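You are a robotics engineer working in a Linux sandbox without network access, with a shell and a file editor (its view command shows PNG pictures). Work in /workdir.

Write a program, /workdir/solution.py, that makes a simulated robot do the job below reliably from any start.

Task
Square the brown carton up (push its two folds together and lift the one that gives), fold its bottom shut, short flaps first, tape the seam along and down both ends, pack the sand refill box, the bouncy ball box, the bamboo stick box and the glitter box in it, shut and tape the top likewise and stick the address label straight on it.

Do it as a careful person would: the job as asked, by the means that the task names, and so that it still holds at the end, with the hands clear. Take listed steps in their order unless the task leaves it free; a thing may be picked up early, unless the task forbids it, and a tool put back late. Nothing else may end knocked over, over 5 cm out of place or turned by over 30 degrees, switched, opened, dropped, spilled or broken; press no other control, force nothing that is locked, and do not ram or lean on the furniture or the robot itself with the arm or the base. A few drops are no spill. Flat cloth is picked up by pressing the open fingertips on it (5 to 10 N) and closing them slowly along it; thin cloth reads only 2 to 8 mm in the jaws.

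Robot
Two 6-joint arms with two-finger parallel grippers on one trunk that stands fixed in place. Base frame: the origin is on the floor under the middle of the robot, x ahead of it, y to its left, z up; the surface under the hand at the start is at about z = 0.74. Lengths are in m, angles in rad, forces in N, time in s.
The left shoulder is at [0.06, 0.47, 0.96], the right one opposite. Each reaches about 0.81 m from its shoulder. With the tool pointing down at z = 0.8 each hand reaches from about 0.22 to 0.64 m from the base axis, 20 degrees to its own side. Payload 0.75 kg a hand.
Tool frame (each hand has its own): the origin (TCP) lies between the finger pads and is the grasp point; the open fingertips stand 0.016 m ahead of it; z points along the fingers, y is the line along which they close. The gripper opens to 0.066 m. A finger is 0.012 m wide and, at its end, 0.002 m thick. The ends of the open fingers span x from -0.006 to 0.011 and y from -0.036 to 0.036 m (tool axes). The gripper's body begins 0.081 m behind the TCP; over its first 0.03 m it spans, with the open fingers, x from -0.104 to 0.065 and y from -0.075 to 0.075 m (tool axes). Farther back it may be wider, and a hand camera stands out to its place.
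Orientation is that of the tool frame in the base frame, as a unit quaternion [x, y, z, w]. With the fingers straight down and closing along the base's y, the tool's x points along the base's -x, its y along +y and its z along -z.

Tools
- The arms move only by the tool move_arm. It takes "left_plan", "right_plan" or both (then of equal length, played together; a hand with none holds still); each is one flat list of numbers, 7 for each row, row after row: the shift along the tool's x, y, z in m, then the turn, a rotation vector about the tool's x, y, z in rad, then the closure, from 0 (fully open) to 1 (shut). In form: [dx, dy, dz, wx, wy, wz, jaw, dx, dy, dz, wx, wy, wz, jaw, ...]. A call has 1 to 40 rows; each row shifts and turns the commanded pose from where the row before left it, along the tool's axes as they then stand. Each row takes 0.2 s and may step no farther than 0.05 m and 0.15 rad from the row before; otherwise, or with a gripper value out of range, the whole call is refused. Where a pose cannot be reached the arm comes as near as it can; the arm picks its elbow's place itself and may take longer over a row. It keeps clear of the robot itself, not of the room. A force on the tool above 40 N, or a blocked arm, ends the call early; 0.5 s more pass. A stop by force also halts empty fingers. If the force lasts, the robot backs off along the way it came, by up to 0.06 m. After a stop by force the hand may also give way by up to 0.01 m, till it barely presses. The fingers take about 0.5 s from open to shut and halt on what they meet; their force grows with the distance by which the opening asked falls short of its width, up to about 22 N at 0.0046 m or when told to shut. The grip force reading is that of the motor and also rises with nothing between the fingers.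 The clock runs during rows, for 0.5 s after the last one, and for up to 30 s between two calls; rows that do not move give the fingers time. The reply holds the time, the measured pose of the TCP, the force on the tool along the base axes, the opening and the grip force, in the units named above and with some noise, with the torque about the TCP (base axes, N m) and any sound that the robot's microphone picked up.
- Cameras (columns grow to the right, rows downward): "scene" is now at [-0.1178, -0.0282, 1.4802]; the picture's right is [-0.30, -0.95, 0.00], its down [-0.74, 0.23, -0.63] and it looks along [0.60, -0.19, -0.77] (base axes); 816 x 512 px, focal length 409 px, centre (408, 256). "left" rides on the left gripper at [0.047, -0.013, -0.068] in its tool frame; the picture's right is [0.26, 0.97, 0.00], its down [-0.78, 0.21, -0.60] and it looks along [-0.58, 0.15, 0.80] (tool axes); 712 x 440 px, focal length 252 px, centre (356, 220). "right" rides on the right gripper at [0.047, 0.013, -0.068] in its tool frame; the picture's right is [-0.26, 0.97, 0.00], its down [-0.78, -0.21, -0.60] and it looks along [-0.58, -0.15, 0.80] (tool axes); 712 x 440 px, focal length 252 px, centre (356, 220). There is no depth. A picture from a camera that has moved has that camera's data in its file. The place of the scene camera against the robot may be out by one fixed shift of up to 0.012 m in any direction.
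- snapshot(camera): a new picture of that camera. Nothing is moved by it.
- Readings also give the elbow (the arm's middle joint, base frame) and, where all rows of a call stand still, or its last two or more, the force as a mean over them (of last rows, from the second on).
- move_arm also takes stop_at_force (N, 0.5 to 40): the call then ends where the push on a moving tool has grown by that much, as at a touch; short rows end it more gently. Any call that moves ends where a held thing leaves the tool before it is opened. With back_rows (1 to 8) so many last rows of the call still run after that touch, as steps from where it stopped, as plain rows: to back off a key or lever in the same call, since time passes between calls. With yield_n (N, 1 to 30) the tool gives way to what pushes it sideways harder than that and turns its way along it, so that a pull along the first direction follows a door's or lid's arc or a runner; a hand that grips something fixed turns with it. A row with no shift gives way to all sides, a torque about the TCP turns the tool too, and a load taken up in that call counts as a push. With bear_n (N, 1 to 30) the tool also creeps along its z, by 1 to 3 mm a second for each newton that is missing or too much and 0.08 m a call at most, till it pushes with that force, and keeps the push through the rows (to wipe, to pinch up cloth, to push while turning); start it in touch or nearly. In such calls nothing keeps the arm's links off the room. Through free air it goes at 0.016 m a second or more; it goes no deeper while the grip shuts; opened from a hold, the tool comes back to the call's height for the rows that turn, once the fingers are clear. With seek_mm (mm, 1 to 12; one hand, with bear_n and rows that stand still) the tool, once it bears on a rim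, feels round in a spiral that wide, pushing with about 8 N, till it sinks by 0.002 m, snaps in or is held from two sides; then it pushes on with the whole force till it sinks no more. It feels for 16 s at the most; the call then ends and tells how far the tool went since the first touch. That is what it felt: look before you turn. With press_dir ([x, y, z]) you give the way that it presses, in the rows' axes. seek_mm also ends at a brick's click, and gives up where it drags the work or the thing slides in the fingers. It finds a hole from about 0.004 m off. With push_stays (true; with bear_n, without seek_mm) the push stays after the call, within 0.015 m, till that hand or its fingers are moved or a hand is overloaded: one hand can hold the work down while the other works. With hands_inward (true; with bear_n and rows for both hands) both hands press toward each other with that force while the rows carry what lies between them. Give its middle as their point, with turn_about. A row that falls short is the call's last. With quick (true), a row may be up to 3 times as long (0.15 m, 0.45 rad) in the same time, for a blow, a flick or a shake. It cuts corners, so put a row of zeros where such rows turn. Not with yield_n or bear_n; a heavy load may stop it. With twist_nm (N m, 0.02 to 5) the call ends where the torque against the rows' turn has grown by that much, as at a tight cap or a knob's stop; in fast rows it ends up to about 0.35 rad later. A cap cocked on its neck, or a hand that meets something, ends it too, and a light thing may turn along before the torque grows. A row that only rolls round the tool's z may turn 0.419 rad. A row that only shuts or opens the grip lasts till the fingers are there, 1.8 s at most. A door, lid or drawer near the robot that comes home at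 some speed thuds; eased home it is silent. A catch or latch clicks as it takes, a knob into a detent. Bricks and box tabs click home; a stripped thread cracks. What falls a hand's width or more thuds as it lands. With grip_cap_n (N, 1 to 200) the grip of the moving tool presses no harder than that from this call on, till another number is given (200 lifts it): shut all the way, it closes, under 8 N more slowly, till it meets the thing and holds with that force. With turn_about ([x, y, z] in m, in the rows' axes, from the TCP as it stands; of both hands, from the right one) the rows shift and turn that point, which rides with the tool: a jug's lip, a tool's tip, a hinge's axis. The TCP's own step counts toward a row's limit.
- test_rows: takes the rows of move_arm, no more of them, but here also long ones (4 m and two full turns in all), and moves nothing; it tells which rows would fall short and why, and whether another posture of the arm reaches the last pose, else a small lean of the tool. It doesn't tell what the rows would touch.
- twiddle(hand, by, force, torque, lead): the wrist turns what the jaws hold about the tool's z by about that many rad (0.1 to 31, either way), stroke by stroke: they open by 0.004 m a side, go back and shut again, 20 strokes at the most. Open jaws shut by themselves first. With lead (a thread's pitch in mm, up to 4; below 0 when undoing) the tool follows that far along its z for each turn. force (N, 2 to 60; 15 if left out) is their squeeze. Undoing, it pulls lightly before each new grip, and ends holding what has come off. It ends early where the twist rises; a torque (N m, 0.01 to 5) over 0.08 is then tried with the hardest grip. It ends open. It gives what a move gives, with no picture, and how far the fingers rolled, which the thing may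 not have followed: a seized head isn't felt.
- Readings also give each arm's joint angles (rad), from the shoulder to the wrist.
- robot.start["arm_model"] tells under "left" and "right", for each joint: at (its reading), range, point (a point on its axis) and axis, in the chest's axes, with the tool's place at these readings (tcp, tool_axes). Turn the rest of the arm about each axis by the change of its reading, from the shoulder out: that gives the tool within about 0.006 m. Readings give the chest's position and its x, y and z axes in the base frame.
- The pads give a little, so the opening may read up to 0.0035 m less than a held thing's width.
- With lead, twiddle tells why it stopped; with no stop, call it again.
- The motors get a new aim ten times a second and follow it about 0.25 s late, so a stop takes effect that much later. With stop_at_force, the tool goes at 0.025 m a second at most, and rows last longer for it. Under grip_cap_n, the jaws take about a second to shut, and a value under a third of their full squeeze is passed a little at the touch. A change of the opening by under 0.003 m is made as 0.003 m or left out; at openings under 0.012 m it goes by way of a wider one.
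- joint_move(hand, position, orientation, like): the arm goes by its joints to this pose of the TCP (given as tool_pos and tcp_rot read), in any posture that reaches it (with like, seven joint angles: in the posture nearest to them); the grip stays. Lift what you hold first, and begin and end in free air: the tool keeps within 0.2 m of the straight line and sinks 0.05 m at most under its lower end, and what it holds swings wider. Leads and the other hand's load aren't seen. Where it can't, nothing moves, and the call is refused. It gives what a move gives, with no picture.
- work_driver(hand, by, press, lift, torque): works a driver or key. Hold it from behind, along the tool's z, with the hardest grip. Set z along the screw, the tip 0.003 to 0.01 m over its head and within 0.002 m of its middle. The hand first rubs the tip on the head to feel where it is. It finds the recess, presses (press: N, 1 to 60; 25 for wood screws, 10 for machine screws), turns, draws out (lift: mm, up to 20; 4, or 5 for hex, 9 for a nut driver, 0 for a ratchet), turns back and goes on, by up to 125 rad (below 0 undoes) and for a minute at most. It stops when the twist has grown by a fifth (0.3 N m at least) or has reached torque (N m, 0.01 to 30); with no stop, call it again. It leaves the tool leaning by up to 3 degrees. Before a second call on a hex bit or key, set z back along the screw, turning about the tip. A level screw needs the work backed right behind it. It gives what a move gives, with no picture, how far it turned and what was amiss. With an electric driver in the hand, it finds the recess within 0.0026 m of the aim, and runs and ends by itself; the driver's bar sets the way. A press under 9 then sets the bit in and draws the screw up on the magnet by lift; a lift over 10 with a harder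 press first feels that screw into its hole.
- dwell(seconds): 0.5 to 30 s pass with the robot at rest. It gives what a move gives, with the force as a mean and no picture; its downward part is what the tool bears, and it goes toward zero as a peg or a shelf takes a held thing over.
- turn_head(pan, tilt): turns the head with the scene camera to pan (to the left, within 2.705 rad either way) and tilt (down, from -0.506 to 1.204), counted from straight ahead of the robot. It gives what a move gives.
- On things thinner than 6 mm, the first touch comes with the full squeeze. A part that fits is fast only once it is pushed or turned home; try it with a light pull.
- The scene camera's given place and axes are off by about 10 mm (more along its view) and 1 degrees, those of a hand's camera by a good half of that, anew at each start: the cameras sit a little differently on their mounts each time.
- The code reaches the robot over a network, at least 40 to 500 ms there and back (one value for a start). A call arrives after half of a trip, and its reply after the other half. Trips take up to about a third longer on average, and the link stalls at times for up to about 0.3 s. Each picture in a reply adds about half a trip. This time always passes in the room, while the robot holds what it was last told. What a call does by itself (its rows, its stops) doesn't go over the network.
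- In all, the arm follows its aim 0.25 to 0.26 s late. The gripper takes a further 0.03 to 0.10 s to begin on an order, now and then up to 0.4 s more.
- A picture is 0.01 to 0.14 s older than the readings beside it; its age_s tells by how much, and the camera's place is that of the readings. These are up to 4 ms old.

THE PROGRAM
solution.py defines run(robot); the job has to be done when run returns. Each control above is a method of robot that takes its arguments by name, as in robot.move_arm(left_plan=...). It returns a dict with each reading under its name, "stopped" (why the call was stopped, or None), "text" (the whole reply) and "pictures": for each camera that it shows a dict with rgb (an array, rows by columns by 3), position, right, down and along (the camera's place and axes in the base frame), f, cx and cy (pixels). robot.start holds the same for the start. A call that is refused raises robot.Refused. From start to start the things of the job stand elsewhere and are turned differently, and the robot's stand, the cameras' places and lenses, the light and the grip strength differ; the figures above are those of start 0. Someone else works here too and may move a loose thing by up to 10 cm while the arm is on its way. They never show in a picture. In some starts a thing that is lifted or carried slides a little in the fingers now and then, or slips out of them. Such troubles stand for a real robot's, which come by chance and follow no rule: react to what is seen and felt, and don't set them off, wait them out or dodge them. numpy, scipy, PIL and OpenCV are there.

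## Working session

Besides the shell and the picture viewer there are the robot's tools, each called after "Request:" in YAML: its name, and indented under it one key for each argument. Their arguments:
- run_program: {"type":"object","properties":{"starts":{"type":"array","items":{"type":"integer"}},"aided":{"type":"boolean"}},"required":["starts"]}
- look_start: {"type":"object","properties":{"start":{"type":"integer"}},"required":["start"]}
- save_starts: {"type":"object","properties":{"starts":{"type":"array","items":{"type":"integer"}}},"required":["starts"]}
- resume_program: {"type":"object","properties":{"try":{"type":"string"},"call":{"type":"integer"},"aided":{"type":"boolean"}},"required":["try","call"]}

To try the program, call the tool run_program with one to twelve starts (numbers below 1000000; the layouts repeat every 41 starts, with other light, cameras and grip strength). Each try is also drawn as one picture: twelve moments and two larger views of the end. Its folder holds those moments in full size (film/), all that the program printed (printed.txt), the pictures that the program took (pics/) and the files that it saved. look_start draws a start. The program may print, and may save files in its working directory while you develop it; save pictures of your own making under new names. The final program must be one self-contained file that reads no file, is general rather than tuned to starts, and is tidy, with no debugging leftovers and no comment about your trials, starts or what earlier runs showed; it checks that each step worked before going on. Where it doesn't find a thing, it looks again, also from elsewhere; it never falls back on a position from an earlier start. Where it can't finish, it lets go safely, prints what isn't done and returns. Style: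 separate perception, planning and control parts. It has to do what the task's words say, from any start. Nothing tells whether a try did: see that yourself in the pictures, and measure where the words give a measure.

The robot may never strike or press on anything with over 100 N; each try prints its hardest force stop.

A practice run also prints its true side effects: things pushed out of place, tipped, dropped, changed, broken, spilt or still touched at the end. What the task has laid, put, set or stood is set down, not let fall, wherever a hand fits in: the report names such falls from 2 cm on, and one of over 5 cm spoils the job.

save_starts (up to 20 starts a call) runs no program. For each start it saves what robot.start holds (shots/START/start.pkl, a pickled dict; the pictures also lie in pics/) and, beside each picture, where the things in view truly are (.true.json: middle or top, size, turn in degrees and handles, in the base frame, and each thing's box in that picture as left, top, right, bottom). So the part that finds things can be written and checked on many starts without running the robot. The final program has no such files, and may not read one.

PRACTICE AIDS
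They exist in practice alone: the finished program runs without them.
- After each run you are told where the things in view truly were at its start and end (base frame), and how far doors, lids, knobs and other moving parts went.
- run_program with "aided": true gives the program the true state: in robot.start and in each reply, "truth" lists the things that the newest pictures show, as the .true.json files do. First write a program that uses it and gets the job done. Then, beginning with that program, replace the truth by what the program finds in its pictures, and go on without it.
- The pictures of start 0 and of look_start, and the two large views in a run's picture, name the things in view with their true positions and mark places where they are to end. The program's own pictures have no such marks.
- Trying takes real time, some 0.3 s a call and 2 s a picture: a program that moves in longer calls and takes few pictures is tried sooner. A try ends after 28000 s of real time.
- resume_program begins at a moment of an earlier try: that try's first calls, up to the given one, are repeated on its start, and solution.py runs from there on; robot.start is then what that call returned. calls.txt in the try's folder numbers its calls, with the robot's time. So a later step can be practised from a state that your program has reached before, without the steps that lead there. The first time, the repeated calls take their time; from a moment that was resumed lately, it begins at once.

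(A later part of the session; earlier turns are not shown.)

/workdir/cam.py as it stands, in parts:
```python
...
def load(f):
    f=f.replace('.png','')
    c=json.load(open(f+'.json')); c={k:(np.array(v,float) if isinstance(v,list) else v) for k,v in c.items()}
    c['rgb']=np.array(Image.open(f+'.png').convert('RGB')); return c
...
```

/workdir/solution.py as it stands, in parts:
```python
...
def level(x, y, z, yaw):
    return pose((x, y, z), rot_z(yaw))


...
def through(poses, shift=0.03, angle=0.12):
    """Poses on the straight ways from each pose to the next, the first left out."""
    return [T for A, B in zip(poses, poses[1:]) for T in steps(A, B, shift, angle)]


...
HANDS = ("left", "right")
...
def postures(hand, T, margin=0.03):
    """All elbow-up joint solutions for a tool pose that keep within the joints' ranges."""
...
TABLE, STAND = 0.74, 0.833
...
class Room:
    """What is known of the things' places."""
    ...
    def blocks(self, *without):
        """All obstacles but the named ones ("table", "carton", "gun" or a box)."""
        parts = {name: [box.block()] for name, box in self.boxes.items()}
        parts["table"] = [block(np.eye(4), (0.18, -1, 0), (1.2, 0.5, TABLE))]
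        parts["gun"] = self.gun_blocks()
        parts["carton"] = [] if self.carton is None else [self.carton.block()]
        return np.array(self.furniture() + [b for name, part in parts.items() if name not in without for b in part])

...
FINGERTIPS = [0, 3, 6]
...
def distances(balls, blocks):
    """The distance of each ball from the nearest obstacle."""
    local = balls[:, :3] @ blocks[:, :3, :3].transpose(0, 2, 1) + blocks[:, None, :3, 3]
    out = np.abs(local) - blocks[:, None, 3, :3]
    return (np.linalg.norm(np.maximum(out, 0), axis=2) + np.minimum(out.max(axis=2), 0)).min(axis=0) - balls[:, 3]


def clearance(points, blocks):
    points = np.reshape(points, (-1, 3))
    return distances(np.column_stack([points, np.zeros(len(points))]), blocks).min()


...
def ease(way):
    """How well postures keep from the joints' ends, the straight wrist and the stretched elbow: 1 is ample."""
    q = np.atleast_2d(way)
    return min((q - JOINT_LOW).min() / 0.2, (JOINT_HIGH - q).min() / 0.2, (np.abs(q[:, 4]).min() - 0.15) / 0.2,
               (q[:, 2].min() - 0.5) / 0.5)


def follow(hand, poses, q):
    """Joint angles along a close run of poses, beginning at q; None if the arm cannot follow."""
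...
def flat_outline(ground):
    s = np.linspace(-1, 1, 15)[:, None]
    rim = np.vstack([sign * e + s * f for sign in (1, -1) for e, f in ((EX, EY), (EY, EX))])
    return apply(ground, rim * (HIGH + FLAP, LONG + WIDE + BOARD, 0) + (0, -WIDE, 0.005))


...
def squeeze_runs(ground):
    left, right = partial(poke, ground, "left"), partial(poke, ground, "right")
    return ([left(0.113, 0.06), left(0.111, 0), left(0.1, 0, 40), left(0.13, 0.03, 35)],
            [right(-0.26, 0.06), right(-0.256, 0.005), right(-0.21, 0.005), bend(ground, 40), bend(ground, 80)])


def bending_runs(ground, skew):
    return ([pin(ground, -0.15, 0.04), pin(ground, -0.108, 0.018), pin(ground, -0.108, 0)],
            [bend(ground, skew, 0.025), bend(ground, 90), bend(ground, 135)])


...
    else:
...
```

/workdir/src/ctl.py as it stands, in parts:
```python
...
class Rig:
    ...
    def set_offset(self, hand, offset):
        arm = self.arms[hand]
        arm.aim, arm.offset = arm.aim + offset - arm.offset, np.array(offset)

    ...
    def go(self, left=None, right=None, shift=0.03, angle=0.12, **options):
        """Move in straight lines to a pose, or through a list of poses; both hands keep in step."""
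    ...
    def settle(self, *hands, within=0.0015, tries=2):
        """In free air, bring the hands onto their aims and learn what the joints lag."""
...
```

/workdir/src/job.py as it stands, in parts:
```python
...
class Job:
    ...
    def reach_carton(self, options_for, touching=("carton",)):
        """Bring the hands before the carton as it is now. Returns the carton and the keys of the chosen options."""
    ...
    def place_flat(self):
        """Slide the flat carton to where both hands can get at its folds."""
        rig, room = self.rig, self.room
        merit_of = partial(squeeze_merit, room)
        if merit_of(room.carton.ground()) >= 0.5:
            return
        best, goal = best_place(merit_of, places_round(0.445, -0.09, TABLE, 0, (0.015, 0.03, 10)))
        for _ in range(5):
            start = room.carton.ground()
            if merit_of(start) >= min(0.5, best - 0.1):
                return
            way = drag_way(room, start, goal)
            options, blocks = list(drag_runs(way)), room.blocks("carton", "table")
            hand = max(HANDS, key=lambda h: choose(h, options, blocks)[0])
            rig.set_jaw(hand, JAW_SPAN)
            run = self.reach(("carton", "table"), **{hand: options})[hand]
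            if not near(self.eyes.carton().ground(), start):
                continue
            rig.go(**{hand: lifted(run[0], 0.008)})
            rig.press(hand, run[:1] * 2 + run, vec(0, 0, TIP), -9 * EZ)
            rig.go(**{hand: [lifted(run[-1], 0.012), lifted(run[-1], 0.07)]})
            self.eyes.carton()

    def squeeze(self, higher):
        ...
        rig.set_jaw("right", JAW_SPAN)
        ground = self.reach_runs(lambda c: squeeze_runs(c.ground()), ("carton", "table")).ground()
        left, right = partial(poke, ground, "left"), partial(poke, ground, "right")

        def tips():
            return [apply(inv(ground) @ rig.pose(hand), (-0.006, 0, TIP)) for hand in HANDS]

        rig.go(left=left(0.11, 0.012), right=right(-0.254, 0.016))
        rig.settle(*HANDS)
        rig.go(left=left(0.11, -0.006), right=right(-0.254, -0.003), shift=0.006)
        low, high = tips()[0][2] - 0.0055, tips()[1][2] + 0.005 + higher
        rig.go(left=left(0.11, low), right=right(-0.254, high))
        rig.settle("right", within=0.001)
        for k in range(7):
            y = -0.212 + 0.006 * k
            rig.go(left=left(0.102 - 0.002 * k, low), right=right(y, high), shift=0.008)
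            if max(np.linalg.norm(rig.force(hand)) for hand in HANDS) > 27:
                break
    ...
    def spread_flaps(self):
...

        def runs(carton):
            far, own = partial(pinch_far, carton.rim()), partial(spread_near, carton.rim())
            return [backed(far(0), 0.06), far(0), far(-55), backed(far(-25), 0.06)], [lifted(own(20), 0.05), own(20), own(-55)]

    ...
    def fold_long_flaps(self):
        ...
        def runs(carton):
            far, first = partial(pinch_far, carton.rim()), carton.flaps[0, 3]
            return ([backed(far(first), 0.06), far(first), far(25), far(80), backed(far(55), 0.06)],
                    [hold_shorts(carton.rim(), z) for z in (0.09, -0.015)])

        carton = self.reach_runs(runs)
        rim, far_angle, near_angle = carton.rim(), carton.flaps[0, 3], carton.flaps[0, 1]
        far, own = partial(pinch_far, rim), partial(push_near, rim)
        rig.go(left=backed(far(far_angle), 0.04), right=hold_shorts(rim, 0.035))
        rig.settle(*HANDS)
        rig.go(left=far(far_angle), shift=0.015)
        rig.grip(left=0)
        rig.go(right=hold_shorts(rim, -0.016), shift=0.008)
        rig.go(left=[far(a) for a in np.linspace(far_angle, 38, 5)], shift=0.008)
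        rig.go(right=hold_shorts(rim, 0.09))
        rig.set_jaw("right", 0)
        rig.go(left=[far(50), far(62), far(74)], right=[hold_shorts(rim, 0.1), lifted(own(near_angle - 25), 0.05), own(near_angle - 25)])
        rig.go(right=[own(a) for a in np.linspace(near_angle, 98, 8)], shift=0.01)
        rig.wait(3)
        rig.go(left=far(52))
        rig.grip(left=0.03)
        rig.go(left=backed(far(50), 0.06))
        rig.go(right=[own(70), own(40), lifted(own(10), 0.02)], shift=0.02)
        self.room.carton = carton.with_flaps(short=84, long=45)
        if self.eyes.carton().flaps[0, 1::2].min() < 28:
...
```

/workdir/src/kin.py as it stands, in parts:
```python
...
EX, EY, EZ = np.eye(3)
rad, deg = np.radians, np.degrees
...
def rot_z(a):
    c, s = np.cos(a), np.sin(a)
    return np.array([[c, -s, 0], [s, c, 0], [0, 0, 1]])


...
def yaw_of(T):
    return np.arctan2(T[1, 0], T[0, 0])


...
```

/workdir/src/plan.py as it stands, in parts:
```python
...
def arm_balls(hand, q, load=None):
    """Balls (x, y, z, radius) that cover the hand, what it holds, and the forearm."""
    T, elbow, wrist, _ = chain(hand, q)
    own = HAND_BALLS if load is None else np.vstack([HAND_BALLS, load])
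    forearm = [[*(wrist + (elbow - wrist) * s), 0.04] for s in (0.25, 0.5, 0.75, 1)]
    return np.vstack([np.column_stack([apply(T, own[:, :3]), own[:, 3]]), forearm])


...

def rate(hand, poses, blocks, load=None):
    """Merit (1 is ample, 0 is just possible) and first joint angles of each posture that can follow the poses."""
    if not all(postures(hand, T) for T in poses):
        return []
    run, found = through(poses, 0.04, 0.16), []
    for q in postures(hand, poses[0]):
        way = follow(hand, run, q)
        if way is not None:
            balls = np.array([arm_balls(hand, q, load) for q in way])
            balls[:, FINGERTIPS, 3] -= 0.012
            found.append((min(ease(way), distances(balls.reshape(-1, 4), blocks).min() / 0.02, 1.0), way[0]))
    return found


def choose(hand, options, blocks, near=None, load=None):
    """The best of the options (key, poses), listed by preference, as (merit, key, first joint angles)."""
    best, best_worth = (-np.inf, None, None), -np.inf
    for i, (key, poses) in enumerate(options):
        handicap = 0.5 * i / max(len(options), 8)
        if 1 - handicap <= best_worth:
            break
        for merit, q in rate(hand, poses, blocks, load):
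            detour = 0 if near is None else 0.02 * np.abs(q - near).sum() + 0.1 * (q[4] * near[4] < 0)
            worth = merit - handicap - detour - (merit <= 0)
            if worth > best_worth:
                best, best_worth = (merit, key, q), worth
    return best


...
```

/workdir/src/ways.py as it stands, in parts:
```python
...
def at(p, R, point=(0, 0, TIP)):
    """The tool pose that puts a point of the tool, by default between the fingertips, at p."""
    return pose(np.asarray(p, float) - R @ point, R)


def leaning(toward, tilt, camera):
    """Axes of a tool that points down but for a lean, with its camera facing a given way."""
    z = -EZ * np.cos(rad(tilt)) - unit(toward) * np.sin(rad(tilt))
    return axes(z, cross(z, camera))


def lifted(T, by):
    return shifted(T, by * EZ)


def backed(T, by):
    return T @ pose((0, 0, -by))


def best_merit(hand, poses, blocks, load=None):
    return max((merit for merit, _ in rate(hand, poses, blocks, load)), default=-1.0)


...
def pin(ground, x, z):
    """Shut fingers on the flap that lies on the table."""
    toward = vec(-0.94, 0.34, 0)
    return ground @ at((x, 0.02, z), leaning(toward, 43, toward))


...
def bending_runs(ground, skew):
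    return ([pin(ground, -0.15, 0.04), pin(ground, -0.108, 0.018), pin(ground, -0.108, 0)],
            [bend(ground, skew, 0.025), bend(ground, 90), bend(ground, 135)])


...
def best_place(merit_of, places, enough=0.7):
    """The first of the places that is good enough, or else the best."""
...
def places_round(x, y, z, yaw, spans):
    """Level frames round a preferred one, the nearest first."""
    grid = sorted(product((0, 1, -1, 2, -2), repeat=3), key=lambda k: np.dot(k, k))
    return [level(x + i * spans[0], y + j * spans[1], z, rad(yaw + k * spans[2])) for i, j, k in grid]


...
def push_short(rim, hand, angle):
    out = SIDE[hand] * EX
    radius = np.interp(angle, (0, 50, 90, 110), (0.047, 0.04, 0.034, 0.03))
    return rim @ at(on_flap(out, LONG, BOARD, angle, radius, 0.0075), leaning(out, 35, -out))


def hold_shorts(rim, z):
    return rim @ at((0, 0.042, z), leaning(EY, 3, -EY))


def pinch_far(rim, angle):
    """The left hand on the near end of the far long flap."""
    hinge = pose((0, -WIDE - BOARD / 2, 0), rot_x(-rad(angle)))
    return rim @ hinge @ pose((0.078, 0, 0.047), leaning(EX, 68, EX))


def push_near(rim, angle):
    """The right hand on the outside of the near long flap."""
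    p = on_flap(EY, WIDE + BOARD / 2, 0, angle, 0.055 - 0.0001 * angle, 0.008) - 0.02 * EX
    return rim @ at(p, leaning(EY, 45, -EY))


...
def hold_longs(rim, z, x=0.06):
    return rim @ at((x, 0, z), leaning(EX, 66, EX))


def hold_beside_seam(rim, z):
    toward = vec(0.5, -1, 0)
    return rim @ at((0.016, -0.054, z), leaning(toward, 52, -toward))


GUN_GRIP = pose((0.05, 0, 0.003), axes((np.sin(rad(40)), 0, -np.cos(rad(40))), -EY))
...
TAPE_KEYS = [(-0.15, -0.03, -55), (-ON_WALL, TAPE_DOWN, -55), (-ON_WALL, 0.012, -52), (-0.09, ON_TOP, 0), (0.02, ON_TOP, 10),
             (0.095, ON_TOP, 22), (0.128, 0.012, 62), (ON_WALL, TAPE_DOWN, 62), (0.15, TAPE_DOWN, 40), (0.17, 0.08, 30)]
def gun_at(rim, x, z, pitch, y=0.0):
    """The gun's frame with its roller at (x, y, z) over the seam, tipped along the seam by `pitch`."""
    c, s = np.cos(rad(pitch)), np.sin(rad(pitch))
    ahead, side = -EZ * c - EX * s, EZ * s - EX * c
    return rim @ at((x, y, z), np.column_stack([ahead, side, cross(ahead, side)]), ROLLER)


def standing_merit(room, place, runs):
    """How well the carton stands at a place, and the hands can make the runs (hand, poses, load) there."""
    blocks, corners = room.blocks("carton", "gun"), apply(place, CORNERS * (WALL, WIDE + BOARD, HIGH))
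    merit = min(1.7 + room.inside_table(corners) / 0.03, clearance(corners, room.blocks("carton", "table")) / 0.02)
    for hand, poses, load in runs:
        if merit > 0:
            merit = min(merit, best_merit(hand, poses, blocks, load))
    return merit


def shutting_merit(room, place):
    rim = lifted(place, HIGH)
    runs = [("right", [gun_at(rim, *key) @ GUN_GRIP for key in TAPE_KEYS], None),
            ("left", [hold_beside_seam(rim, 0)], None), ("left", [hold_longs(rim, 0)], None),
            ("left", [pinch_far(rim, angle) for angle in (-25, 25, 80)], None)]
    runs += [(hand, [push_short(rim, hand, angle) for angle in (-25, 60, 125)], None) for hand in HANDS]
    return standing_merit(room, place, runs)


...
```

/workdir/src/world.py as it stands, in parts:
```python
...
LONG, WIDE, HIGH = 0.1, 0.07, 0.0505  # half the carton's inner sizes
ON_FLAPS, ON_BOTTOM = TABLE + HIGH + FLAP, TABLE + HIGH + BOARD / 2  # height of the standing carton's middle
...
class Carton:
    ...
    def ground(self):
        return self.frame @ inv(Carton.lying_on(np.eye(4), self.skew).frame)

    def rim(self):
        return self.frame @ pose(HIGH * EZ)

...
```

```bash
    def press(self, hand, poses, point, force):
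        """Follow a close run of poses while a point of the tool pushes with a force."""
        return self.play(**{hand: [pushing(hand, q, point, force) for q in self.solve(hand, poses)]})

'''+s[b:]
s=s.replace('''        goals = {h: q for h, q in zip(HANDS, (left, right)) if q is not None}
        now, failure = {h: self.arms[h].aim for h in HANDS}, None
''','''        now, failure = {h: self.arms[h].aim for h in HANDS}, None
        goals = {h: q for h, q in zip(HANDS, (left, right)) if q is not None and np.abs(q - now[h]).max() > 1e-3}
''')
open('/workdir/src/ctl.py','w').write(s)
E
cat > src/dev.py <<'E'


# ================================================================ development only
import os, json, pickle, signal, threading, builtins, time, traceback
np.set_printoptions(precision=3, suppress=True, linewidth=200)
MOCK = 'MOCK' in os.environ
CFG = dict(resume=None, stop=None, watch=3000, truth=True, verbose=())
def print(*a, **k):
    if MOCK: builtins.print(*a, **k)
    else:
        with open('log.txt', 'a') as f: builtins.print(*a, **k, file=f)
def watchdog(seconds):
    def bark(*a): raise SystemError('watchdog')
    signal.signal(signal.SIGALRM, bark); signal.alarm(int(seconds))
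    t = threading.Timer(seconds + 30, lambda: os._exit(3)); t.daemon = True; t.start()
OFFS = {12: ((16,-1,-12,-50,15,25), (-14,0,-7,31,20,4)), 21: ((11,-9,5,-67,-28,-71), (8,-13,26,13,-66,30)), 24: ((-9,8,-17,41,20,-82), (-13,-4,1,24,4,24))}
def which(robot):
    p = vec(*robot.start['left_tool_pos'])
    for n in range(200):
        f = f'/workdir/shots/{n}/start.pkl'
        if os.path.exists(f) and np.linalg.norm(pickle.load(open(f, 'rb'))['left_tool_pos'] - p) < 0.002: return n
def mm(v): return '[' + ' '.join('%.0f' % x for x in np.ravel(v) * 1000) + ']'
def nn(v): return '[' + ' '.join('%.0f' % x for x in np.ravel(v)) + ']'
def describe(c):
    F = c.frame
    return 'at%s yaw%.0f up%.2f th%.0f fl%s%s' % (mm(F[:3, 3]), deg(yaw_of(F)), F[2, 2], deg(c.skew), nn(c.flaps[0]), '' if np.abs(c.flaps[1]).max() < 4 or c.flaps[1].min() > 86 else nn(c.flaps[1]))
WALLS = ('left', 'front', 'right', 'back')
def true_carton(things, flipped=False, skew=None, flaps=None):
    D = {t['name']: t for t in things if t['name'].startswith('brown carton') and 'inside' not in t['name']}
    th = [t['now'] if 'back' not in k else 180 - t['now'] for k, t in D.items() if k.endswith('wall')]
    th = rad(th[0]) if th else skew
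    fl = np.zeros((2, 4)) if flaps is None else np.array(flaps)
    if flipped: fl = fl[::-1][:, [0, 3, 2, 1]]
    names = []
    for k, w in enumerate(WALLS):
        names.append('brown carton' + ('' if w == 'front' else f' {w} wall'))
        for e, end in enumerate(('bottom', 'top')):
            names.append(f'brown carton {w} {end} flap')
            if names[-1] in D: fl[e, k] = D[names[-1]]['now']
    M = Carton(np.eye(4), th, fl).panels().mean(axis=1)
    P = np.array([m for m, n in zip(M, names) if n in D]); Q = np.array([D[n]['centre'] for n in names if n in D])
    if len(P) < 3: return None
    R = Rotation.align_vectors(Q - Q.mean(0), P - P.mean(0))[0].as_matrix(); F = pose(Q.mean(0) - R @ P.mean(0), R)
    if F[2, 2] < -0.5: F, fl = F @ pose(R=rot_x(np.pi)), fl[::-1][:, [0, 3, 2, 1]]
    return Carton(F, th, fl)
def true_box(t):
    F = level(*t['centre'], rad(t['yaw'] + 90)); return Box(F, BOX_SIZES[t['name']])
def true_gun(t): return level(*t['handles'][0], rad(t['yaw']))
def true_label(t):
    yaw = wrap(rad(t['yaw'] + 90), np.pi); return level(*t['centre'], yaw)
class Spy:
    def __init__(s, robot): s.r, s.n, s.start, s.Refused, s.t, s.pics = robot, 0, robot.start, robot.Refused, robot.start.get('t', 0), 0
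    def __getattr__(s, k):
        def call(**kw):
            s.n += 1
            o = getattr(s.r, k)(**kw); s.t = o.get('t', s.t); s.pics += k == 'snapshot'
            if o.get('truth'): s.truth = o['truth']
            for l in o.get('text', '').split('\n'):
                if 'heard' in l: print('   t%.1f' % s.t, l)
            if o.get('stopped'): print('   t%.1f STOP' % s.t, o['stopped'][:110])
            return o
        return call
def hands(rig):
    return ' '.join('%s%se%sF%so%.0f' % (h[0], mm(apply(rig.pose(h), (0, 0, TIP))), mm(rig.pose(h)[:3, 3] - rig.aim(h)[:3, 3]), nn(rig.force(h)), rig.opening(h) * 1000) for h in HANDS)
class TruthEyes:
    def __init__(s, robot, rig, room): s.robot, s.rig, s.room, s.seen, s.flipped = robot, rig, room, {}, False
    def snap(s, c='scene'):
        o = s.robot.snapshot(camera=c); s.now = o.get('truth') or []; s.seen.update({t['name']: t for t in s.now}); return s.now
    def survey(s, stand_back):
        n = which(s.robot); room = s.room
        if not MOCK:
            for h, o in zip(HANDS, OFFS[n]): s.rig.set_offset(h, vec(*o) / 1000)
        s.seen = {t['name']: t for c in ('scene', 'left', 'right') for t in json.load(open(f'/workdir/shots/{n}/pics/000_{c}.true.json'))['things']}
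        room.carton = true_carton(s.seen.values()); room.boxes = {n: true_box(s.seen[n]) for n in BOX_SIZES if n in s.seen}
        room.gun = true_gun(s.seen['red tape gun']); room.feeder = true_label(s.seen['address label']); room.leaflet_front = 0.69
        room.carton = Carton.lying_on(level(*room.carton.ground()[:2, 3], TABLE, yaw_of(room.carton.ground())), room.carton.skew)
        stand_back()
    def carton(s, skew=None):
        old = s.room.carton
        if MOCK:
            if skew is not None: s.room.carton = Carton.lying_on(old.ground(), skew)
            return s.room.carton
        c = true_carton(s.snap(), old.frame[2, 3] < ON_BOTTOM + 0.02 and old.frame[2, 2] > 0.5, old.skew, old.flaps)
        print('t%.0f' % s.robot.t, 'carton', describe(c), hands(s.rig))
        if c.frame[2, 2] > 0.95: c.frame = level(*c.frame[:3, 3], yaw_of(c.frame))
        elif abs(c.frame[2, 2]) < 0.1: c = Carton.lying_on(level(*c.ground()[:2, 3], TABLE, yaw_of(c.ground())), c.skew)
        s.room.carton = c; return c
    def box(s, name, camera='scene'):
        old = s.room.boxes[name]
        if not MOCK and name in [t['name'] for t in s.snap(camera)]:
            b = true_box(s.seen[name])
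            if gap(b.frame, old.frame)[1] > np.pi / 2: b.frame = b.frame @ level(0, 0, 0, np.pi)
            s.room.boxes[name] = b; print('t%.0f' % s.robot.t, name, mm(b.frame[:3, 3]), 'moved', mm(b.frame[:3, 3] - old.frame[:3, 3]), '%.0f' % deg(gap(b.frame, old.frame)[1]))
        return s.room.boxes[name]
    def gun(s, camera='scene'):
        if not MOCK: s.snap(camera); s.room.gun = true_gun(s.seen['red tape gun'])
        return s.room.gun
    def grip_on_gun(s):
        if not MOCK:
            s.snap('right'); g = s.seen['red tape gun']; G = s.rig.pose('right') @ inv(GUN_GRIP)
            print('   gun in hand', mm(G[:3, :3].T @ (g['centre'] - apply(G, [0.0938, 0.0169, 0]))), mm(G[:3, :3].T @ (g['handles'][0] - G[:3, 3])))
        return GUN_GRIP
_roll = Taping.roll
def _logged_roll(s, *keys, **k):
    r = _roll(s, *keys, **k)
    if not MOCK: print('t%.0f' % s.rig.robot.t, 'roll', mm(s.key[:2]), nn(s.key[2:]), 'at', mm(s.where()), 'y%.0f sh%.0f' % (s.y * 1000, s.shift * 1000), 'F', nn(s.rig.force('right')), r)
    return r
Taping.roll = _logged_roll
_play = Rig.play
def _logged_play(s, *a, **k):
    r = _play(s, *a, **k)
    if s.verbose and not MOCK:
        extra = ''
        if s.verbose > 1:
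            o = s.robot.snapshot(camera='scene'); c = true_carton(o['truth'], False, np.pi / 2); extra = describe(c) if c else ''
        print('  t%.1f' % s.robot.t, hands(s), extra)
    return r
Rig.play, Rig.verbose = _logged_play, 0
_choose = choose
def run(robot):
    global Eyes
    watchdog(CFG['watch']); t0 = time.time()
    if CFG['truth']: Eyes = TruthEyes
    robot = Spy(robot); job = Job(robot); todo = job.steps(); first = 0; saved = {}
    if CFG['resume'] and not MOCK:
        for run_name in CFG['resume']:
            D = pickle.load(open(f'/workdir/runs/{run_name}/states.pkl', 'rb'))
            miss = {i: abs(d['t'] - robot.t) + 100 * np.abs(d['q'] - joints_of(job.rig.reading, 'left')).max() for i, d in D.items()}
            first = min(miss, key=miss.get)
            if miss[first] < 3: break
        else: raise SystemError('no state')
        saved = {i: d for i, d in D.items() if i <= first}; d = pickle.loads(D[first]['state']); robot.n = D[first]['n'] + robot.n
        for h in HANDS: job.rig.arms[h].__dict__.update(d['arms'][h])
        job.room.__dict__.update(d['room']); job.__dict__.update(d['job']); job.eyes.__dict__.update(d['eyes'])
    for i, (name, step) in enumerate(todo):
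        if i < first: continue
        keep = lambda o, *skip: {k: v for k, v in o.__dict__.items() if k not in ('robot', 'rig', 'room', 'eyes')}
        if not MOCK:
            saved[i] = dict(t=robot.t, n=robot.n, q=joints_of(job.rig.reading, 'left'), state=pickle.dumps(dict(arms={h: a.__dict__ for h, a in job.rig.arms.items()}, room=job.room.__dict__, job=keep(job), eyes=keep(job.eyes))))
            pickle.dump(saved, open('states.pkl', 'wb'))
        print('## %d %s: t%.0f call %d pics %d real %.0f' % (i, name, robot.t, robot.n, robot.pics, time.time() - t0))
        if CFG['stop'] is not None and i >= CFG['stop']: return
        job.rig.verbose = dict(CFG['verbose']).get(i, 0)
        try: step()
        except (Trouble, robot.Refused) as why:
            print('!! TROUBLE t%.0f' % robot.t, name, why, [f'{f.name}:{f.lineno}' for f in traceback.extract_tb(why.__traceback__)][1:]); return
    print('## done t%.0f call %d real %.0f' % (robot.t, robot.n, time.time() - t0))
E
cat > mk.sh <<'E'
#!/bin/bash
# ./mk.sh final | ./mk.sh dev "resume=['049_start12'], stop=5"
cd /workdir; P="src/head.py src/kin.py src/world.py src/see.py src/plan.py src/ways.py src/ctl.py src/job.py"
if [ "$1" = final ]; then cat $P > solution.py; else cat $P src/dev.py $3 > solution.py; echo "CFG.update($2)" >> solution.py; fi
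python3 -c "import solution"
E
chmod +x mk.sh; touch src/see.py
cat > mock.py <<'E'
"""kinematic dry run: python3 mock.py START..."""
import os,sys,pickle,json,numpy as np
from scipy.spatial.transform import Rotation
os.environ['MOCK']='1'
import solution as S
class Mock:
    class Refused(Exception): pass
    def __init__(s,n):
        s.start=pickle.load(open(f'shots/{n}/start.pkl','rb')); s.t=0; s.o=dict(s.start,text='',stopped=None,pictures={}); s.n=0
        s.T={h:S.pose(s.o[h+'_tool_pos'],Rotation.from_quat(s.o[h+'_tcp_rot']).as_matrix()) for h in S.HANDS}
        s.q={h:S.joints_of(s.o,h) for h in s.T}; s.job=None
    def move_arm(s,**kw):
        s.n+=1
        for h in s.T:
            if h+'_plan' not in kw: continue
            rows=np.array(kw[h+'_plan']).reshape(-1,7); assert 1<=len(rows)<=40
            for i,r in enumerate(rows):
                assert np.linalg.norm(r[:3])<=0.05 and np.linalg.norm(r[3:6])<=0.15,r
                s.T[h]=s.T[h]@S.pose(r[:3],S.turn(r[3:6]))
                q=S.inverse(h,s.T[h],s.q[h],0.0)
                if q is None: print('!! UNREACHABLE',h,'call',s.n,'row',i,s.T[h][:3,3].round(3),s.T[h][:3,2].round(2))
                else:
                    if np.abs(q-s.q[h]).max()>0.6: print('!! JUMP',h,'call',s.n,'row',i,s.q[h].round(2),q.round(2))
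                    s.q[h]=q
            s.o[h+'_tool_pos']=list(s.T[h][:3,3]); s.o[h+'_tcp_rot']=list(Rotation.from_matrix(s.T[h][:3,:3]).as_quat())
            s.o[h+'_joint angles']=list(np.insert(s.q[h]*S.JOINT_SIGN[h],2,0)); s.o[h+'_opening']=round(0.066*(1-rows[-1,6]),3) or 0.047
        sep=S.separation(*[S.arm_balls(h,s.q[h]) for h in s.T])
        if sep<0.005: print('!! CLOSE %.3f'%sep,'call',s.n)
        s.t+=0.7+0.2*len(rows); s.o['t']=s.t
        return dict(s.o)
    def joint_move(s,hand,position,orientation,like):
        s.T[hand]=S.pose(position,Rotation.from_quat(orientation).as_matrix()); s.q[hand]=np.delete(like,2)*S.JOINT_SIGN[hand]; s.t+=2; print('   jump',hand)
        return s.move_arm(**{hand+'_plan':[0]*6+[1-s.o[hand+'_opening']/0.066]})
    def dwell(s,seconds): s.t+=seconds; s.o['t']=s.t; return dict(s.o)
    def __getattr__(s,k): return lambda **kw: dict(s.o)
if __name__=='__main__':
    import io,contextlib
    S.CFG.update(truth=True,resume=None,stop=None)
    _c=S.Rig.begin
    def begin(rig,blocks,work,options,goals):
        m={h:round(float(S.choose(h,o,work,rig.arms[h].aim,rig.arms[h].load)[0]),2) for h,o in options.items()}
        if min(m.values())<0.45: print('   low merit',m)
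        return _c(rig,blocks,work,options,goals)
    S.Rig.begin=begin
    _p=S.Rig.press
    def press(rig,hand,poses,point,force):
        r=_p(rig,hand,poses,point,force); room=rig.room; g=poses[-1]@S.inv(poses[0])@room.carton.ground(); room.carton=S.Carton.lying_on(g,room.carton.skew); print('   dragged',hand,S.mm(g[:3,3]),round(S.deg(S.yaw_of(g)))); return r
    S.Rig.press=press
    _i=S.Job.__init__
    def init(j,r): _i(j,r); j.rig.room=j.room
    S.Job.__init__=init
    verbose='-v' in sys.argv
    for n in [int(a) for a in sys.argv[1:] if a!='-v']:
        m=Mock(n); b=io.StringIO()
        try:
            with contextlib.redirect_stdout(b): S.run(m)
        finally:
            L=b.getvalue().splitlines()
            if verbose: print('\n'.join(L))
            else:
                out=[]; step=''
                for l in L:
                    if l.startswith('## '): step=l.split()[1]
                    else: out.append(step+':'+' '.join(l.split())[:150])
                print(n,'t',round(m.t),' | '.join(out[:14]))
E
./mk.sh dev "" && time timeout 500 python3 mock.py 12 -v
```

```text
## 0 look round: t0 call 0 pics 0 real 0
## 1 make room: t3 call 1 pics 0 real 0
   low merit {'left': -0.25}
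!! TROUBLE t13 make room the left hand cannot work at [-0.02 -0.05  0.86] ['park_boxes:1103', 'move_box:1076', 'reach:1023', 'begin:43', 'begin:943']
real	0m0.666s
user	0m0.688s
sys	0m0.144s
```

```bash
cd /workdir; python3 - <<'E'
s=open('src/ctl.py').read()
s=s.replace("""            arm = self.arms[hand]
            merit, keys[hand], goals[hand] = choose(hand, own, work_blocks, arm.aim, arm.load)""","""            merit, keys[hand], goals[hand] = choose(hand, own, work_blocks, self.arms[hand].aim)""")
open('src/ctl.py','w').write(s)
s=open('src/plan.py').read()
s=s.replace("def rate(hand, poses, blocks, load=None):","def rate(hand, poses, blocks):").replace("balls = np.array([arm_balls(hand, q, load) for q in way])","balls = np.array([arm_balls(hand, q) for q in way])")
s=s.replace("def choose(hand, options, blocks, near=None, load=None):","def choose(hand, options, blocks, near=None):").replace("rate(hand, poses, blocks, load):","rate(hand, poses, blocks):")
open('src/plan.py','w').write(s)
s=open('src/ways.py').read()
s=s.replace("def best_merit(hand, poses, blocks, load=None):","def best_merit(hand, poses, blocks):").replace("rate(hand, poses, blocks, load)","rate(hand, poses, blocks)")
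s=s.replace("(hand, poses, load) there","(hand, poses) there").replace("for hand, poses, load in runs","for hand, poses in runs").replace("best_merit(hand, poses, blocks, load))","best_merit(hand, poses, blocks))").replace("], None)","])")
open('src/ways.py','w').write(s)
s=open('mock.py').read().replace(",rig.arms[h].aim,rig.arms[h].load)",",rig.arms[h].aim)"); open('mock.py','w').write(s)
E
./mk.sh dev "" && time timeout 500 python3 mock.py 12 -v
```

```text
## 0 look round: t0 call 0 pics 0 real 0
## 1 make room: t3 call 1 pics 0 real 0
## 2 square the carton up: t83 call 57 pics 0 real 0
   dragged right [475 -30 740] 20
## 3 stand the carton up: t152 call 90 pics 0 real 1
## 4 fold the bottom's short flaps: t171 call 98 pics 0 real 2
## 5 fold the bottom's long flaps: t194 call 105 pics 0 real 2
   low merit {'left': 0.96, 'right': -inf}
!! TROUBLE t194 fold the bottom's long flaps the right hand cannot work at [ 0.36 -0.14  0.91] ['fold_long_flaps:1320', 'reach_runs:1037', 'reach_carton:1028', 'reach:1022', 'begin:43', 'begin:942']
real	0m2.553s
user	0m2.689s
sys	0m0.067s
```

```bash
cd /workdir; cat > t1.py <<'E'
import os; os.environ['MOCK']='1'
from solution import *
def layout(n):
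    room=Room(); seen={t['name']: t for c in ('scene', 'left', 'right') for t in json.load(open(f'/workdir/shots/{n}/pics/000_{c}.true.json'))['things']}
    room.carton=true_carton(seen.values()); room.gun=true_gun(seen['red tape gun']); room.feeder=true_label(seen['address label']); room.leaflet_front=0.69
    return room
def info(h,run,blocks):
    out=[]
    for q in postures(h,run[0]):
        w=follow(h,through(run,0.04,0.16),q)
        if w is None: out.append('x'); continue
        w=np.array(w); b=np.array([arm_balls(h,q) for q in w]); b[:,FINGERTIPS,3]-=0.012
        out.append('ease %.2f clr %.3f q3min %.2f |q5|min %.2f q2max %.2f |q6|max %.2f'%(ease(w),distances(b.reshape(-1,4),blocks).min(),w[:,2].min(),np.abs(w[:,4]).min(),w[:,1].max(),np.abs(w[:,5]).max()))
    return out
if __name__=='__main__':
  room=layout(12); B=room.blocks('carton','table')
  for g in (level(0.448,-0.09,TABLE,0),level(0.448,-0.06,TABLE,0.15),level(0.43,-0.06,TABLE,0.15)):
    print(mm(g[:3,3]),clearance(flat_outline(g),B))
    for h,run in zip(HANDS*2,squeeze_runs(g)+bending_runs(g,30)): print(h,info(h,run,B))
E
python3 t1.py
```

```text
[448 -90 740] 0.05602160022362262
left ['ease 1.22 clr 0.026 q3min 1.11 |q5|min 0.64 q2max 0.94 |q6|max 1.65', 'ease 0.80 clr 0.026 q3min 1.11 |q5|min 0.64 q2max 0.94 |q6|max 2.23']
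right ['ease 2.39 clr 0.006 q3min 1.70 |q5|min 0.67 q2max 0.56 |q6|max 1.81', 'ease 1.18 clr 0.006 q3min 1.70 |q5|min 0.67 q2max 0.56 |q6|max 1.84']
left ['ease 1.38 clr -0.003 q3min 1.31 |q5|min 0.69 q2max 0.94 |q6|max 1.73', 'ease 1.38 clr -0.003 q3min 1.31 |q5|min 0.69 q2max 0.94 |q6|max 1.45']
right ['ease 1.79 clr 0.038 q3min 1.40 |q5|min 0.81 q2max 0.63 |q6|max 1.70', 'ease 0.98 clr 0.038 q3min 1.40 |q5|min 0.81 q2max 0.63 |q6|max 2.09']
[448 -60 740] 0.024318643484244607
left ['ease 1.64 clr 0.052 q3min 1.37 |q5|min 0.48 q2max 0.82 |q6|max 1.78', 'ease 0.73 clr 0.052 q3min 1.37 |q5|min 0.48 q2max 0.82 |q6|max 2.35']
right ['ease 1.99 clr 0.003 q3min 1.49 |q5|min 0.80 q2max 0.67 |q6|max 1.81', 'ease 1.14 clr 0.003 q3min 1.49 |q5|min 0.80 q2max 0.67 |q6|max 1.75']
left ['ease 1.31 clr -0.008 q3min 1.28 |q5|min 0.81 q2max 0.96 |q6|max 1.80', 'ease 1.31 clr -0.008 q3min 1.28 |q5|min 0.81 q2max 0.96 |q6|max 1.37']
right ['ease 1.45 clr 0.058 q3min 1.22 |q5|min 0.94 q2max 0.73 |q6|max 1.73', 'ease 1.00 clr 0.058 q3min 1.22 |q5|min 0.94 q2max 0.73 |q6|max 2.00']
[430 -60 740] 0.04145978734175892
left ['ease 1.50 clr 0.070 q3min 1.44 |q5|min 0.45 q2max 0.78 |q6|max 1.85', 'ease 0.73 clr 0.070 q3min 1.44 |q5|min 0.45 q2max 0.78 |q6|max 2.37']
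right ['ease 2.15 clr 0.004 q3min 1.58 |q5|min 0.76 q2max 0.63 |q6|max 1.82', 'ease 1.17 clr 0.004 q3min 1.58 |q5|min 0.76 q2max 0.63 |q6|max 1.76']
left ['ease 1.37 clr -0.026 q3min 1.31 |q5|min 0.82 q2max 0.95 |q6|max 1.84', 'ease 1.37 clr -0.026 q3min 1.31 |q5|min 0.82 q2max 0.95 |q6|max 1.33']
right ['ease 1.62 clr 0.058 q3min 1.31 |q5|min 0.90 q2max 0.68 |q6|max 1.74', 'ease 1.02 clr 0.058 q3min 1.31 |q5|min 0.90 q2max 0.68 |q6|max 2.01']
```

```bash
cd /workdir; python3 - <<'E'
s=open('src/ways.py').read()
s=s.replace("pin(ground, -0.15, 0.04)","pin(ground, -0.134, 0.04)")
s=s.replace('''def hold_shorts(rim, z):
    return rim @ at((0, 0.042, z), leaning(EY, 3, -EY))''','''def hold_shorts(rim, yaw, z):
    return rim @ at((0, 0.04, z), leaning(EY, 3, rot_z(rad(yaw)) @ -EY))''')
s=s.replace('''def push_near(rim, angle):''','''def push_near(rim, yaw, angle):''').replace("return rim @ at(p, leaning(EY, 45, -EY))","return rim @ at(p, leaning(EY, 45, rot_z(rad(yaw)) @ -EY))")
open('src/ways.py','w').write(s)
s=open('src/job.py').read()
s=s.replace("pin(ground, -0.15, 0.04)","pin(ground, -0.134, 0.04)")
s=s.replace("if merit_of(room.carton.ground()) >= 0.5:","if merit_of(room.carton.ground()) >= 0.25:").replace("(0.015, 0.03, 10)))\n","(0.015, 0.03, 10)), 0.55)\n").replace("min(0.5, best - 0.1)","min(0.25, best - 0.1)")
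a=s.index("        def runs(carton):\n            far, first =");b=s.index("        rig.settle(*HANDS)\n        rig.go(left=far(far_angle), shift=0.015)")
s=s[:a]+'''        def options(carton):
            rim, (_, near_angle, _, far_angle) = carton.rim(), carton.flaps[0]
            far = partial(pinch_far, rim)
            return {"left": [(None, [backed(far(far_angle), 0.06), far(far_angle), far(25), far(80), backed(far(55), 0.06)])],
                    "right": [(yaw, [hold_shorts(rim, yaw, z) for z in (0.09, -0.015, 0.1)]
                               + [push_near(rim, yaw, a) for a in (near_angle - 25, 98)]) for yaw in (16, -16, 25, -25)]}

        carton, keys = self.reach_carton(options)
        rim, (_, near_angle, _, far_angle) = carton.rim(), carton.flaps[0]
        far, own, hold = partial(pinch_far, rim), partial(push_near, rim, keys["right"]), partial(hold_shorts, rim, keys["right"])
        rig.go(left=backed(far(far_angle), 0.04), right=hold(0.035))
'''+s[b:]
s=s.replace("hold_shorts(rim, -0.016)","hold(-0.016)").replace("hold_shorts(rim, 0.09)","hold(0.09)").replace("hold_shorts(rim, 0.1)","hold(0.1)")
open('src/job.py','w').write(s)
E
./mk.sh dev "" && time timeout 500 python3 mock.py 12 -v
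```

```text
## 0 look round: t0 call 0 pics 0 real 0
## 1 make room: t3 call 1 pics 0 real 0
## 2 square the carton up: t83 call 57 pics 0 real 0
   low merit {'left': 1.0, 'right': 0.3}
## 3 stand the carton up: t142 call 86 pics 0 real 1
## 4 fold the bottom's short flaps: t161 call 94 pics 0 real 1
## 5 fold the bottom's long flaps: t184 call 101 pics 0 real 1
   low merit {'left': 0.96, 'right': -0.22}
!! TROUBLE t184 fold the bottom's long flaps the right hand cannot work at [ 0.38 -0.15  0.92] ['fold_long_flaps:1322', 'reach_carton:1028', 'reach:1022', 'begin:43', 'begin:942']
real	0m1.523s
user	0m1.678s
sys	0m0.048s
```

```bash
cd /workdir; cat > t2.py <<'E'
from t1 import *
room=layout(12); B=room.blocks('carton','table')
for z in (ON_FLAPS,ON_BOTTOM):
  m,place=best_place(partial(shutting_merit,room),places_round(0.39,-0.11,z,133,(0.012,0.02,4))); print(m,mm(place[:3,3]),deg(yaw_of(place)))
  rim=lifted(place,HIGH)
  for yaw in (16,-16,25,-25,180):
    print(yaw,info('right',[hold_shorts(rim,yaw,z) for z in (0.09,-0.015,0.1)],B))
    print('   ',[[q.round(2)[2:] for q in postures('right',push_near(rim,yaw,a))] for a in (-25,98)])
E
python3 t2.py
```

```text
0.7875833179233767 [390 -110 860] 133.0
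16 ['ease 0.49 clr 0.157 q3min 1.32 |q5|min 1.14 q2max 0.35 |q6|max 2.95']
    [[array([ 2.39,  2.92, -0.26, -0.12])], [array([ 2.2 ,  2.74, -0.11,  0.06])]]
-16 ['ease 1.38 clr 0.171 q3min 1.32 |q5|min 1.14 q2max 0.35 |q6|max 2.77']
    [[array([ 2.39, -0.22,  0.26, -2.49]), array([ 2.39,  2.92, -0.26,  0.65])], [array([ 2.2 , -0.41,  0.11, -2.31]), array([ 2.2 ,  2.74, -0.11,  0.83])]]
25 ['ease 1.28 clr 0.155 q3min 1.32 |q5|min 1.14 q2max 0.35 |q6|max 2.79']
    [[array([ 2.39, -0.22,  0.26,  2.83]), array([ 2.39,  2.92, -0.26, -0.32])], [array([ 2.2 , -0.41,  0.11,  3.  ]), array([ 2.2 ,  2.74, -0.11, -0.14])]]
-25 ['ease 1.65 clr 0.176 q3min 1.32 |q5|min 1.14 q2max 0.35 |q6|max 2.62']
    [[array([ 2.39, -0.22,  0.26, -2.29]), array([ 2.39,  2.92, -0.26,  0.85])], [array([ 2.2 , -0.41,  0.11, -2.11]), array([ 2.2 ,  2.74, -0.11,  1.03])]]
180 ['ease 1.65 clr 0.163 q3min 1.32 |q5|min 1.14 q2max 0.35 |q6|max 0.09']
    [[array([ 2.39, -0.22,  0.26,  0.27]), array([ 2.39,  2.92, -0.26, -2.87])], [array([ 2.2 , -0.41,  0.11,  0.45]), array([ 2.2 ,  2.74, -0.11, -2.7 ])]]
-0.1531647369704625 [414 -110 792] 129.0
16 ['ease 0.29 clr 0.148 q3min 1.42 |q5|min 0.99 q2max 0.50 |q6|max 2.99']
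    [[array([ 2.44, -1.81,  0.11, -1.61]), array([ 2.44,  1.33, -0.11,  1.54])], [array([ 2.2 , -2.52,  0.14, -0.92]), array([ 2.2 ,  0.62, -0.14,  2.22])]]
-16 ['ease 1.58 clr 0.136 q3min 1.42 |q5|min 0.99 q2max 0.50 |q6|max 2.73']
    [[array([ 2.44, -1.81,  0.11, -0.84]), array([ 2.44,  1.33, -0.11,  2.31])], [array([ 2.2 , -2.52,  0.14, -0.15]), array([ 2.2 ,  0.62, -0.14,  2.99])]]
25 ['ease 1.08 clr 0.145 q3min 1.42 |q5|min 0.99 q2max 0.50 |q6|max 2.83']
    [[array([ 2.44, -1.81,  0.11, -1.8 ]), array([ 2.44,  1.33, -0.11,  1.34])], [array([ 2.2 , -2.52,  0.14, -1.12]), array([ 2.2 ,  0.62, -0.14,  2.02])]]
-25 ['ease 1.85 clr 0.133 q3min 1.42 |q5|min 0.99 q2max 0.50 |q6|max 2.58']
    [[array([ 2.44, -1.81,  0.11, -0.64]), array([ 2.44,  1.33, -0.11,  2.5 ])], [array([ 2.2 , -2.52,  0.14,  0.05])]]
180 ['ease 1.85 clr 0.156 q3min 1.42 |q5|min 0.99 q2max 0.50 |q6|max 0.13']
    [[array([ 2.44, -1.81,  0.11,  1.92]), array([ 2.44,  1.33, -0.11, -1.22])], [array([ 2.2 , -2.52,  0.14,  2.61]), array([ 2.2 ,  0.62, -0.14, -0.53])]]
```

```bash
cd /workdir; sed -i 's/return rim @ at(p, leaning(EY, 45, rot_z(rad(yaw)) @ -EY))/return rim @ at(p, leaning((-0.8, 1, 0), 36, rot_z(rad(yaw)) @ -EY))/' src/ways.py; sed -i 's/for yaw in (16, -16, 25, -25)/for yaw in (-14, 14, -25, 25)/' src/job.py; ./mk.sh dev ""; cat > t2.py <<'E'
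from t1 import *
room=layout(12); B=room.blocks('carton','gun')
for x,y,psi in ((0.39,-0.11,133),(0.40,-0.13,137)):
  rim=lifted(level(x,y,ON_BOTTOM,rad(psi)),HIGH)
  runs = [("right", [gun_at(rim, *key) @ GUN_GRIP for key in TAPE_KEYS]),
            ("left", [hold_beside_seam(rim, 0)]), ("left", [hold_longs(rim, 0)]),
            ("left", [pinch_far(rim, angle) for angle in (-25, 25, 80)])]
  runs += [(hand, [push_short(rim, hand, angle) for angle in (-25, 60, 125)]) for hand in HANDS]
  for h,r in runs: print(h,info(h,r,B))
  for k in TAPE_KEYS: print(k,[(q.round(2),round(distances(arm_balls('right',q),B).min(),3),distances(arm_balls('right',q),B).argmin()) for q in postures('right',gun_at(rim,*k)@GUN_GRIP)])
E
python3 t2.py
```

```text
right ['ease 1.19 clr 0.035 q3min 1.10 |q5|min 0.39 q2max 0.85 |q6|max 1.10', 'x']
left ['ease 0.96 clr 0.061 q3min 0.98 |q5|min 1.06 q2max 0.96 |q6|max 1.48', 'ease 0.96 clr 0.061 q3min 0.98 |q5|min 1.06 q2max 0.96 |q6|max 1.66']
left ['ease 1.88 clr 0.051 q3min 1.79 |q5|min 0.54 q2max 0.66 |q6|max 2.67', 'ease 1.97 clr 0.051 q3min 1.79 |q5|min 0.54 q2max 0.66 |q6|max 0.47']
left ['x', 'ease 1.79 clr -0.011 q3min 1.68 |q5|min 0.51 q2max 0.86 |q6|max 1.90']
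left ['ease 1.54 clr 0.051 q3min 1.47 |q5|min 0.46 q2max 0.64 |q6|max 2.55', 'ease 1.37 clr 0.051 q3min 1.47 |q5|min 0.46 q2max 0.64 |q6|max 0.72']
right ['ease 1.28 clr 0.099 q3min 1.14 |q5|min 1.35 q2max 0.73 |q6|max 1.10', 'ease 1.28 clr 0.099 q3min 1.14 |q5|min 1.35 q2max 0.73 |q6|max 2.09']
(-0.15, -0.03, -55) [(array([-0.11,  0.8 ,  1.34,  1.3 ,  1.29, -1.  ]), np.float64(0.049), np.int64(12)), (array([-0.11,  0.8 ,  1.34, -1.84, -1.29,  2.14]), np.float64(0.049), np.int64(12))]
(-0.1155, -0.047, -55) [(array([-0.07,  0.76,  1.49,  1.36,  1.22, -1.1 ]), np.float64(0.068), np.int64(12)), (array([-0.07,  0.76,  1.49, -1.79, -1.22,  2.04]), np.float64(0.068), np.int64(12))]
(-0.1155, 0.012, -52) [(array([-0.06,  0.6 ,  1.5 ,  1.29,  1.22, -0.98]), np.float64(0.089), np.int64(12)), (array([-0.06,  0.6 ,  1.5 , -1.85, -1.22,  2.16]), np.float64(0.089), np.int64(12))]
(-0.09, 0.01375, 0) [(array([ 0.5 , -0.01,  1.89,  0.46,  0.45, -0.58]), np.float64(0.239), np.int64(3)), (array([ 0.5 , -0.01,  1.89, -2.68, -0.45,  2.56]), np.float64(0.239), np.int64(3))]
(0.02, 0.01375, 10) [(array([ 0.99, -0.02,  1.89, -0.64,  0.5 ,  0.6 ]), np.float64(0.236), np.int64(10)), (array([ 0.99, -0.02,  1.89,  2.5 , -0.5 , -2.54]), np.float64(0.236), np.int64(10))]
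(0.095, 0.01375, 22) [(array([ 1.34,  0.17,  1.69, -0.97,  0.86,  0.91]), np.float64(0.202), np.int64(1)), (array([ 1.34,  0.17,  1.69,  2.17, -0.86, -2.23]), np.float64(0.202), np.int64(1))]
(0.128, 0.012, 62) [(array([ 1.66,  0.8 ,  1.1 , -1.29,  1.45,  0.69]), np.float64(0.086), np.int64(9)), (array([ 1.66,  0.8 ,  1.1 ,  1.86, -1.45, -2.45]), np.float64(0.086), np.int64(9))]
(0.1155, -0.047, 62) [(array([ 1.65,  0.85,  1.2 , -1.31,  1.4 ,  0.84]), np.float64(0.035), np.int64(1)), (array([ 1.65,  0.85,  1.2 ,  1.83, -1.4 , -2.3 ]), np.float64(0.035), np.int64(1))]
(0.15, -0.047, 40) [(array([ 1.58,  0.59,  1.39, -1.16,  1.17,  1.  ]), np.float64(0.097), np.int64(1)), (array([ 1.58,  0.59,  1.39,  1.98, -1.17, -2.14]), np.float64(0.097), np.int64(1))]
(0.17, 0.08, 30) [(array([ 1.54,  0.4 ,  1.18, -0.95,  1.25,  0.71]), np.float64(0.146), np.int64(9)), (array([ 1.54,  0.4 ,  1.18,  2.19, -1.25, -2.43]), np.float64(0.146), np.int64(9))]
right ['ease 1.14 clr 0.016 q3min 1.07 |q5|min 0.38 q2max 0.93 |q6|max 1.08', 'x']
left ['ease 0.85 clr 0.067 q3min 0.92 |q5|min 1.00 q2max 0.99 |q6|max 1.57', 'ease 0.85 clr 0.067 q3min 0.92 |q5|min 1.00 q2max 0.99 |q6|max 1.57']
left ['ease 1.96 clr 0.055 q3min 1.65 |q5|min 0.54 q2max 0.72 |q6|max 2.48', 'ease 1.96 clr 0.055 q3min 1.65 |q5|min 0.54 q2max 0.72 |q6|max 0.67']
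left ['ease 1.47 clr -0.011 q3min 1.51 |q5|min 0.49 q2max 0.93 |q6|max 2.03']
left ['ease 1.62 clr 0.050 q3min 1.31 |q5|min 0.56 q2max 0.72 |q6|max 2.46', 'ease 1.56 clr 0.050 q3min 1.31 |q5|min 0.56 q2max 0.72 |q6|max 0.82']
right ['ease 0.99 clr 0.099 q3min 1.00 |q5|min 1.43 q2max 0.81 |q6|max 1.04', 'ease 0.88 clr 0.099 q3min 1.00 |q5|min 1.43 q2max 0.81 |q6|max 2.15']
(-0.15, -0.03, -55) [(array([-0.12,  0.93,  1.07,  1.24,  1.39, -0.89]), np.float64(0.016), np.int64(12)), (array([-0.12,  0.93,  1.07, -1.91, -1.39,  2.25]), np.float64(0.016), np.int64(12))]
(-0.1155, -0.047, -55) [(array([-0.08,  0.87,  1.26,  1.28,  1.32, -1.  ]), np.float64(0.038), np.int64(12)), (array([-0.08,  0.87,  1.26, -1.86, -1.32,  2.14]), np.float64(0.038), np.int64(12))]
(-0.1155, 0.012, -52) [(array([-0.07,  0.72,  1.28,  1.23,  1.32, -0.91]), np.float64(0.058), np.int64(12)), (array([-0.07,  0.72,  1.28, -1.91, -1.32,  2.23]), np.float64(0.058), np.int64(12))]
(-0.09, 0.01375, 0) [(array([ 0.41,  0.02,  1.85,  0.64,  0.53, -0.84]), np.float64(0.222), np.int64(3)), (array([ 0.41,  0.02,  1.85, -2.5 , -0.53,  2.3 ]), np.float64(0.222), np.int64(3))]
(0.02, 0.01375, 10) [(array([ 0.9 , -0.06,  1.95, -0.43,  0.42,  0.31]), np.float64(0.242), np.int64(10)), (array([ 0.9 , -0.06,  1.95,  2.71, -0.42, -2.83]), np.float64(0.242), np.int64(10))]
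(0.095, 0.01375, 22) [(array([ 1.29,  0.07,  1.83, -0.97,  0.75,  0.87]), np.float64(0.202), np.int64(1)), (array([ 1.29,  0.07,  1.83,  2.17, -0.75, -2.28]), np.float64(0.202), np.int64(1))]
(0.128, 0.012, 62) [(array([ 1.67,  0.63,  1.4 , -1.33,  1.37,  0.82]), np.float64(0.082), np.int64(9)), (array([ 1.67,  0.63,  1.4 ,  1.81, -1.37, -2.33]), np.float64(0.082), np.int64(9))]
(0.1155, -0.047, 62) [(array([ 1.66,  0.71,  1.48, -1.37,  1.32,  0.97]), np.float64(0.035), np.int64(1)), (array([ 1.66,  0.71,  1.48,  1.77, -1.32, -2.17]), np.float64(0.035), np.int64(1))]
(0.15, -0.047, 40) [(array([ 1.58,  0.46,  1.62, -1.22,  1.08,  1.07]), np.float64(0.097), np.int64(1)), (array([ 1.58,  0.46,  1.62,  1.92, -1.08, -2.07]), np.float64(0.097), np.int64(1))]
(0.17, 0.08, 30) [(array([ 1.53,  0.24,  1.41, -0.96,  1.14,  0.73]), np.float64(0.149), np.int64(9)), (array([ 1.53,  0.24,  1.41,  2.18, -1.14, -2.41]), np.float64(0.149), np.int64(9))]
```

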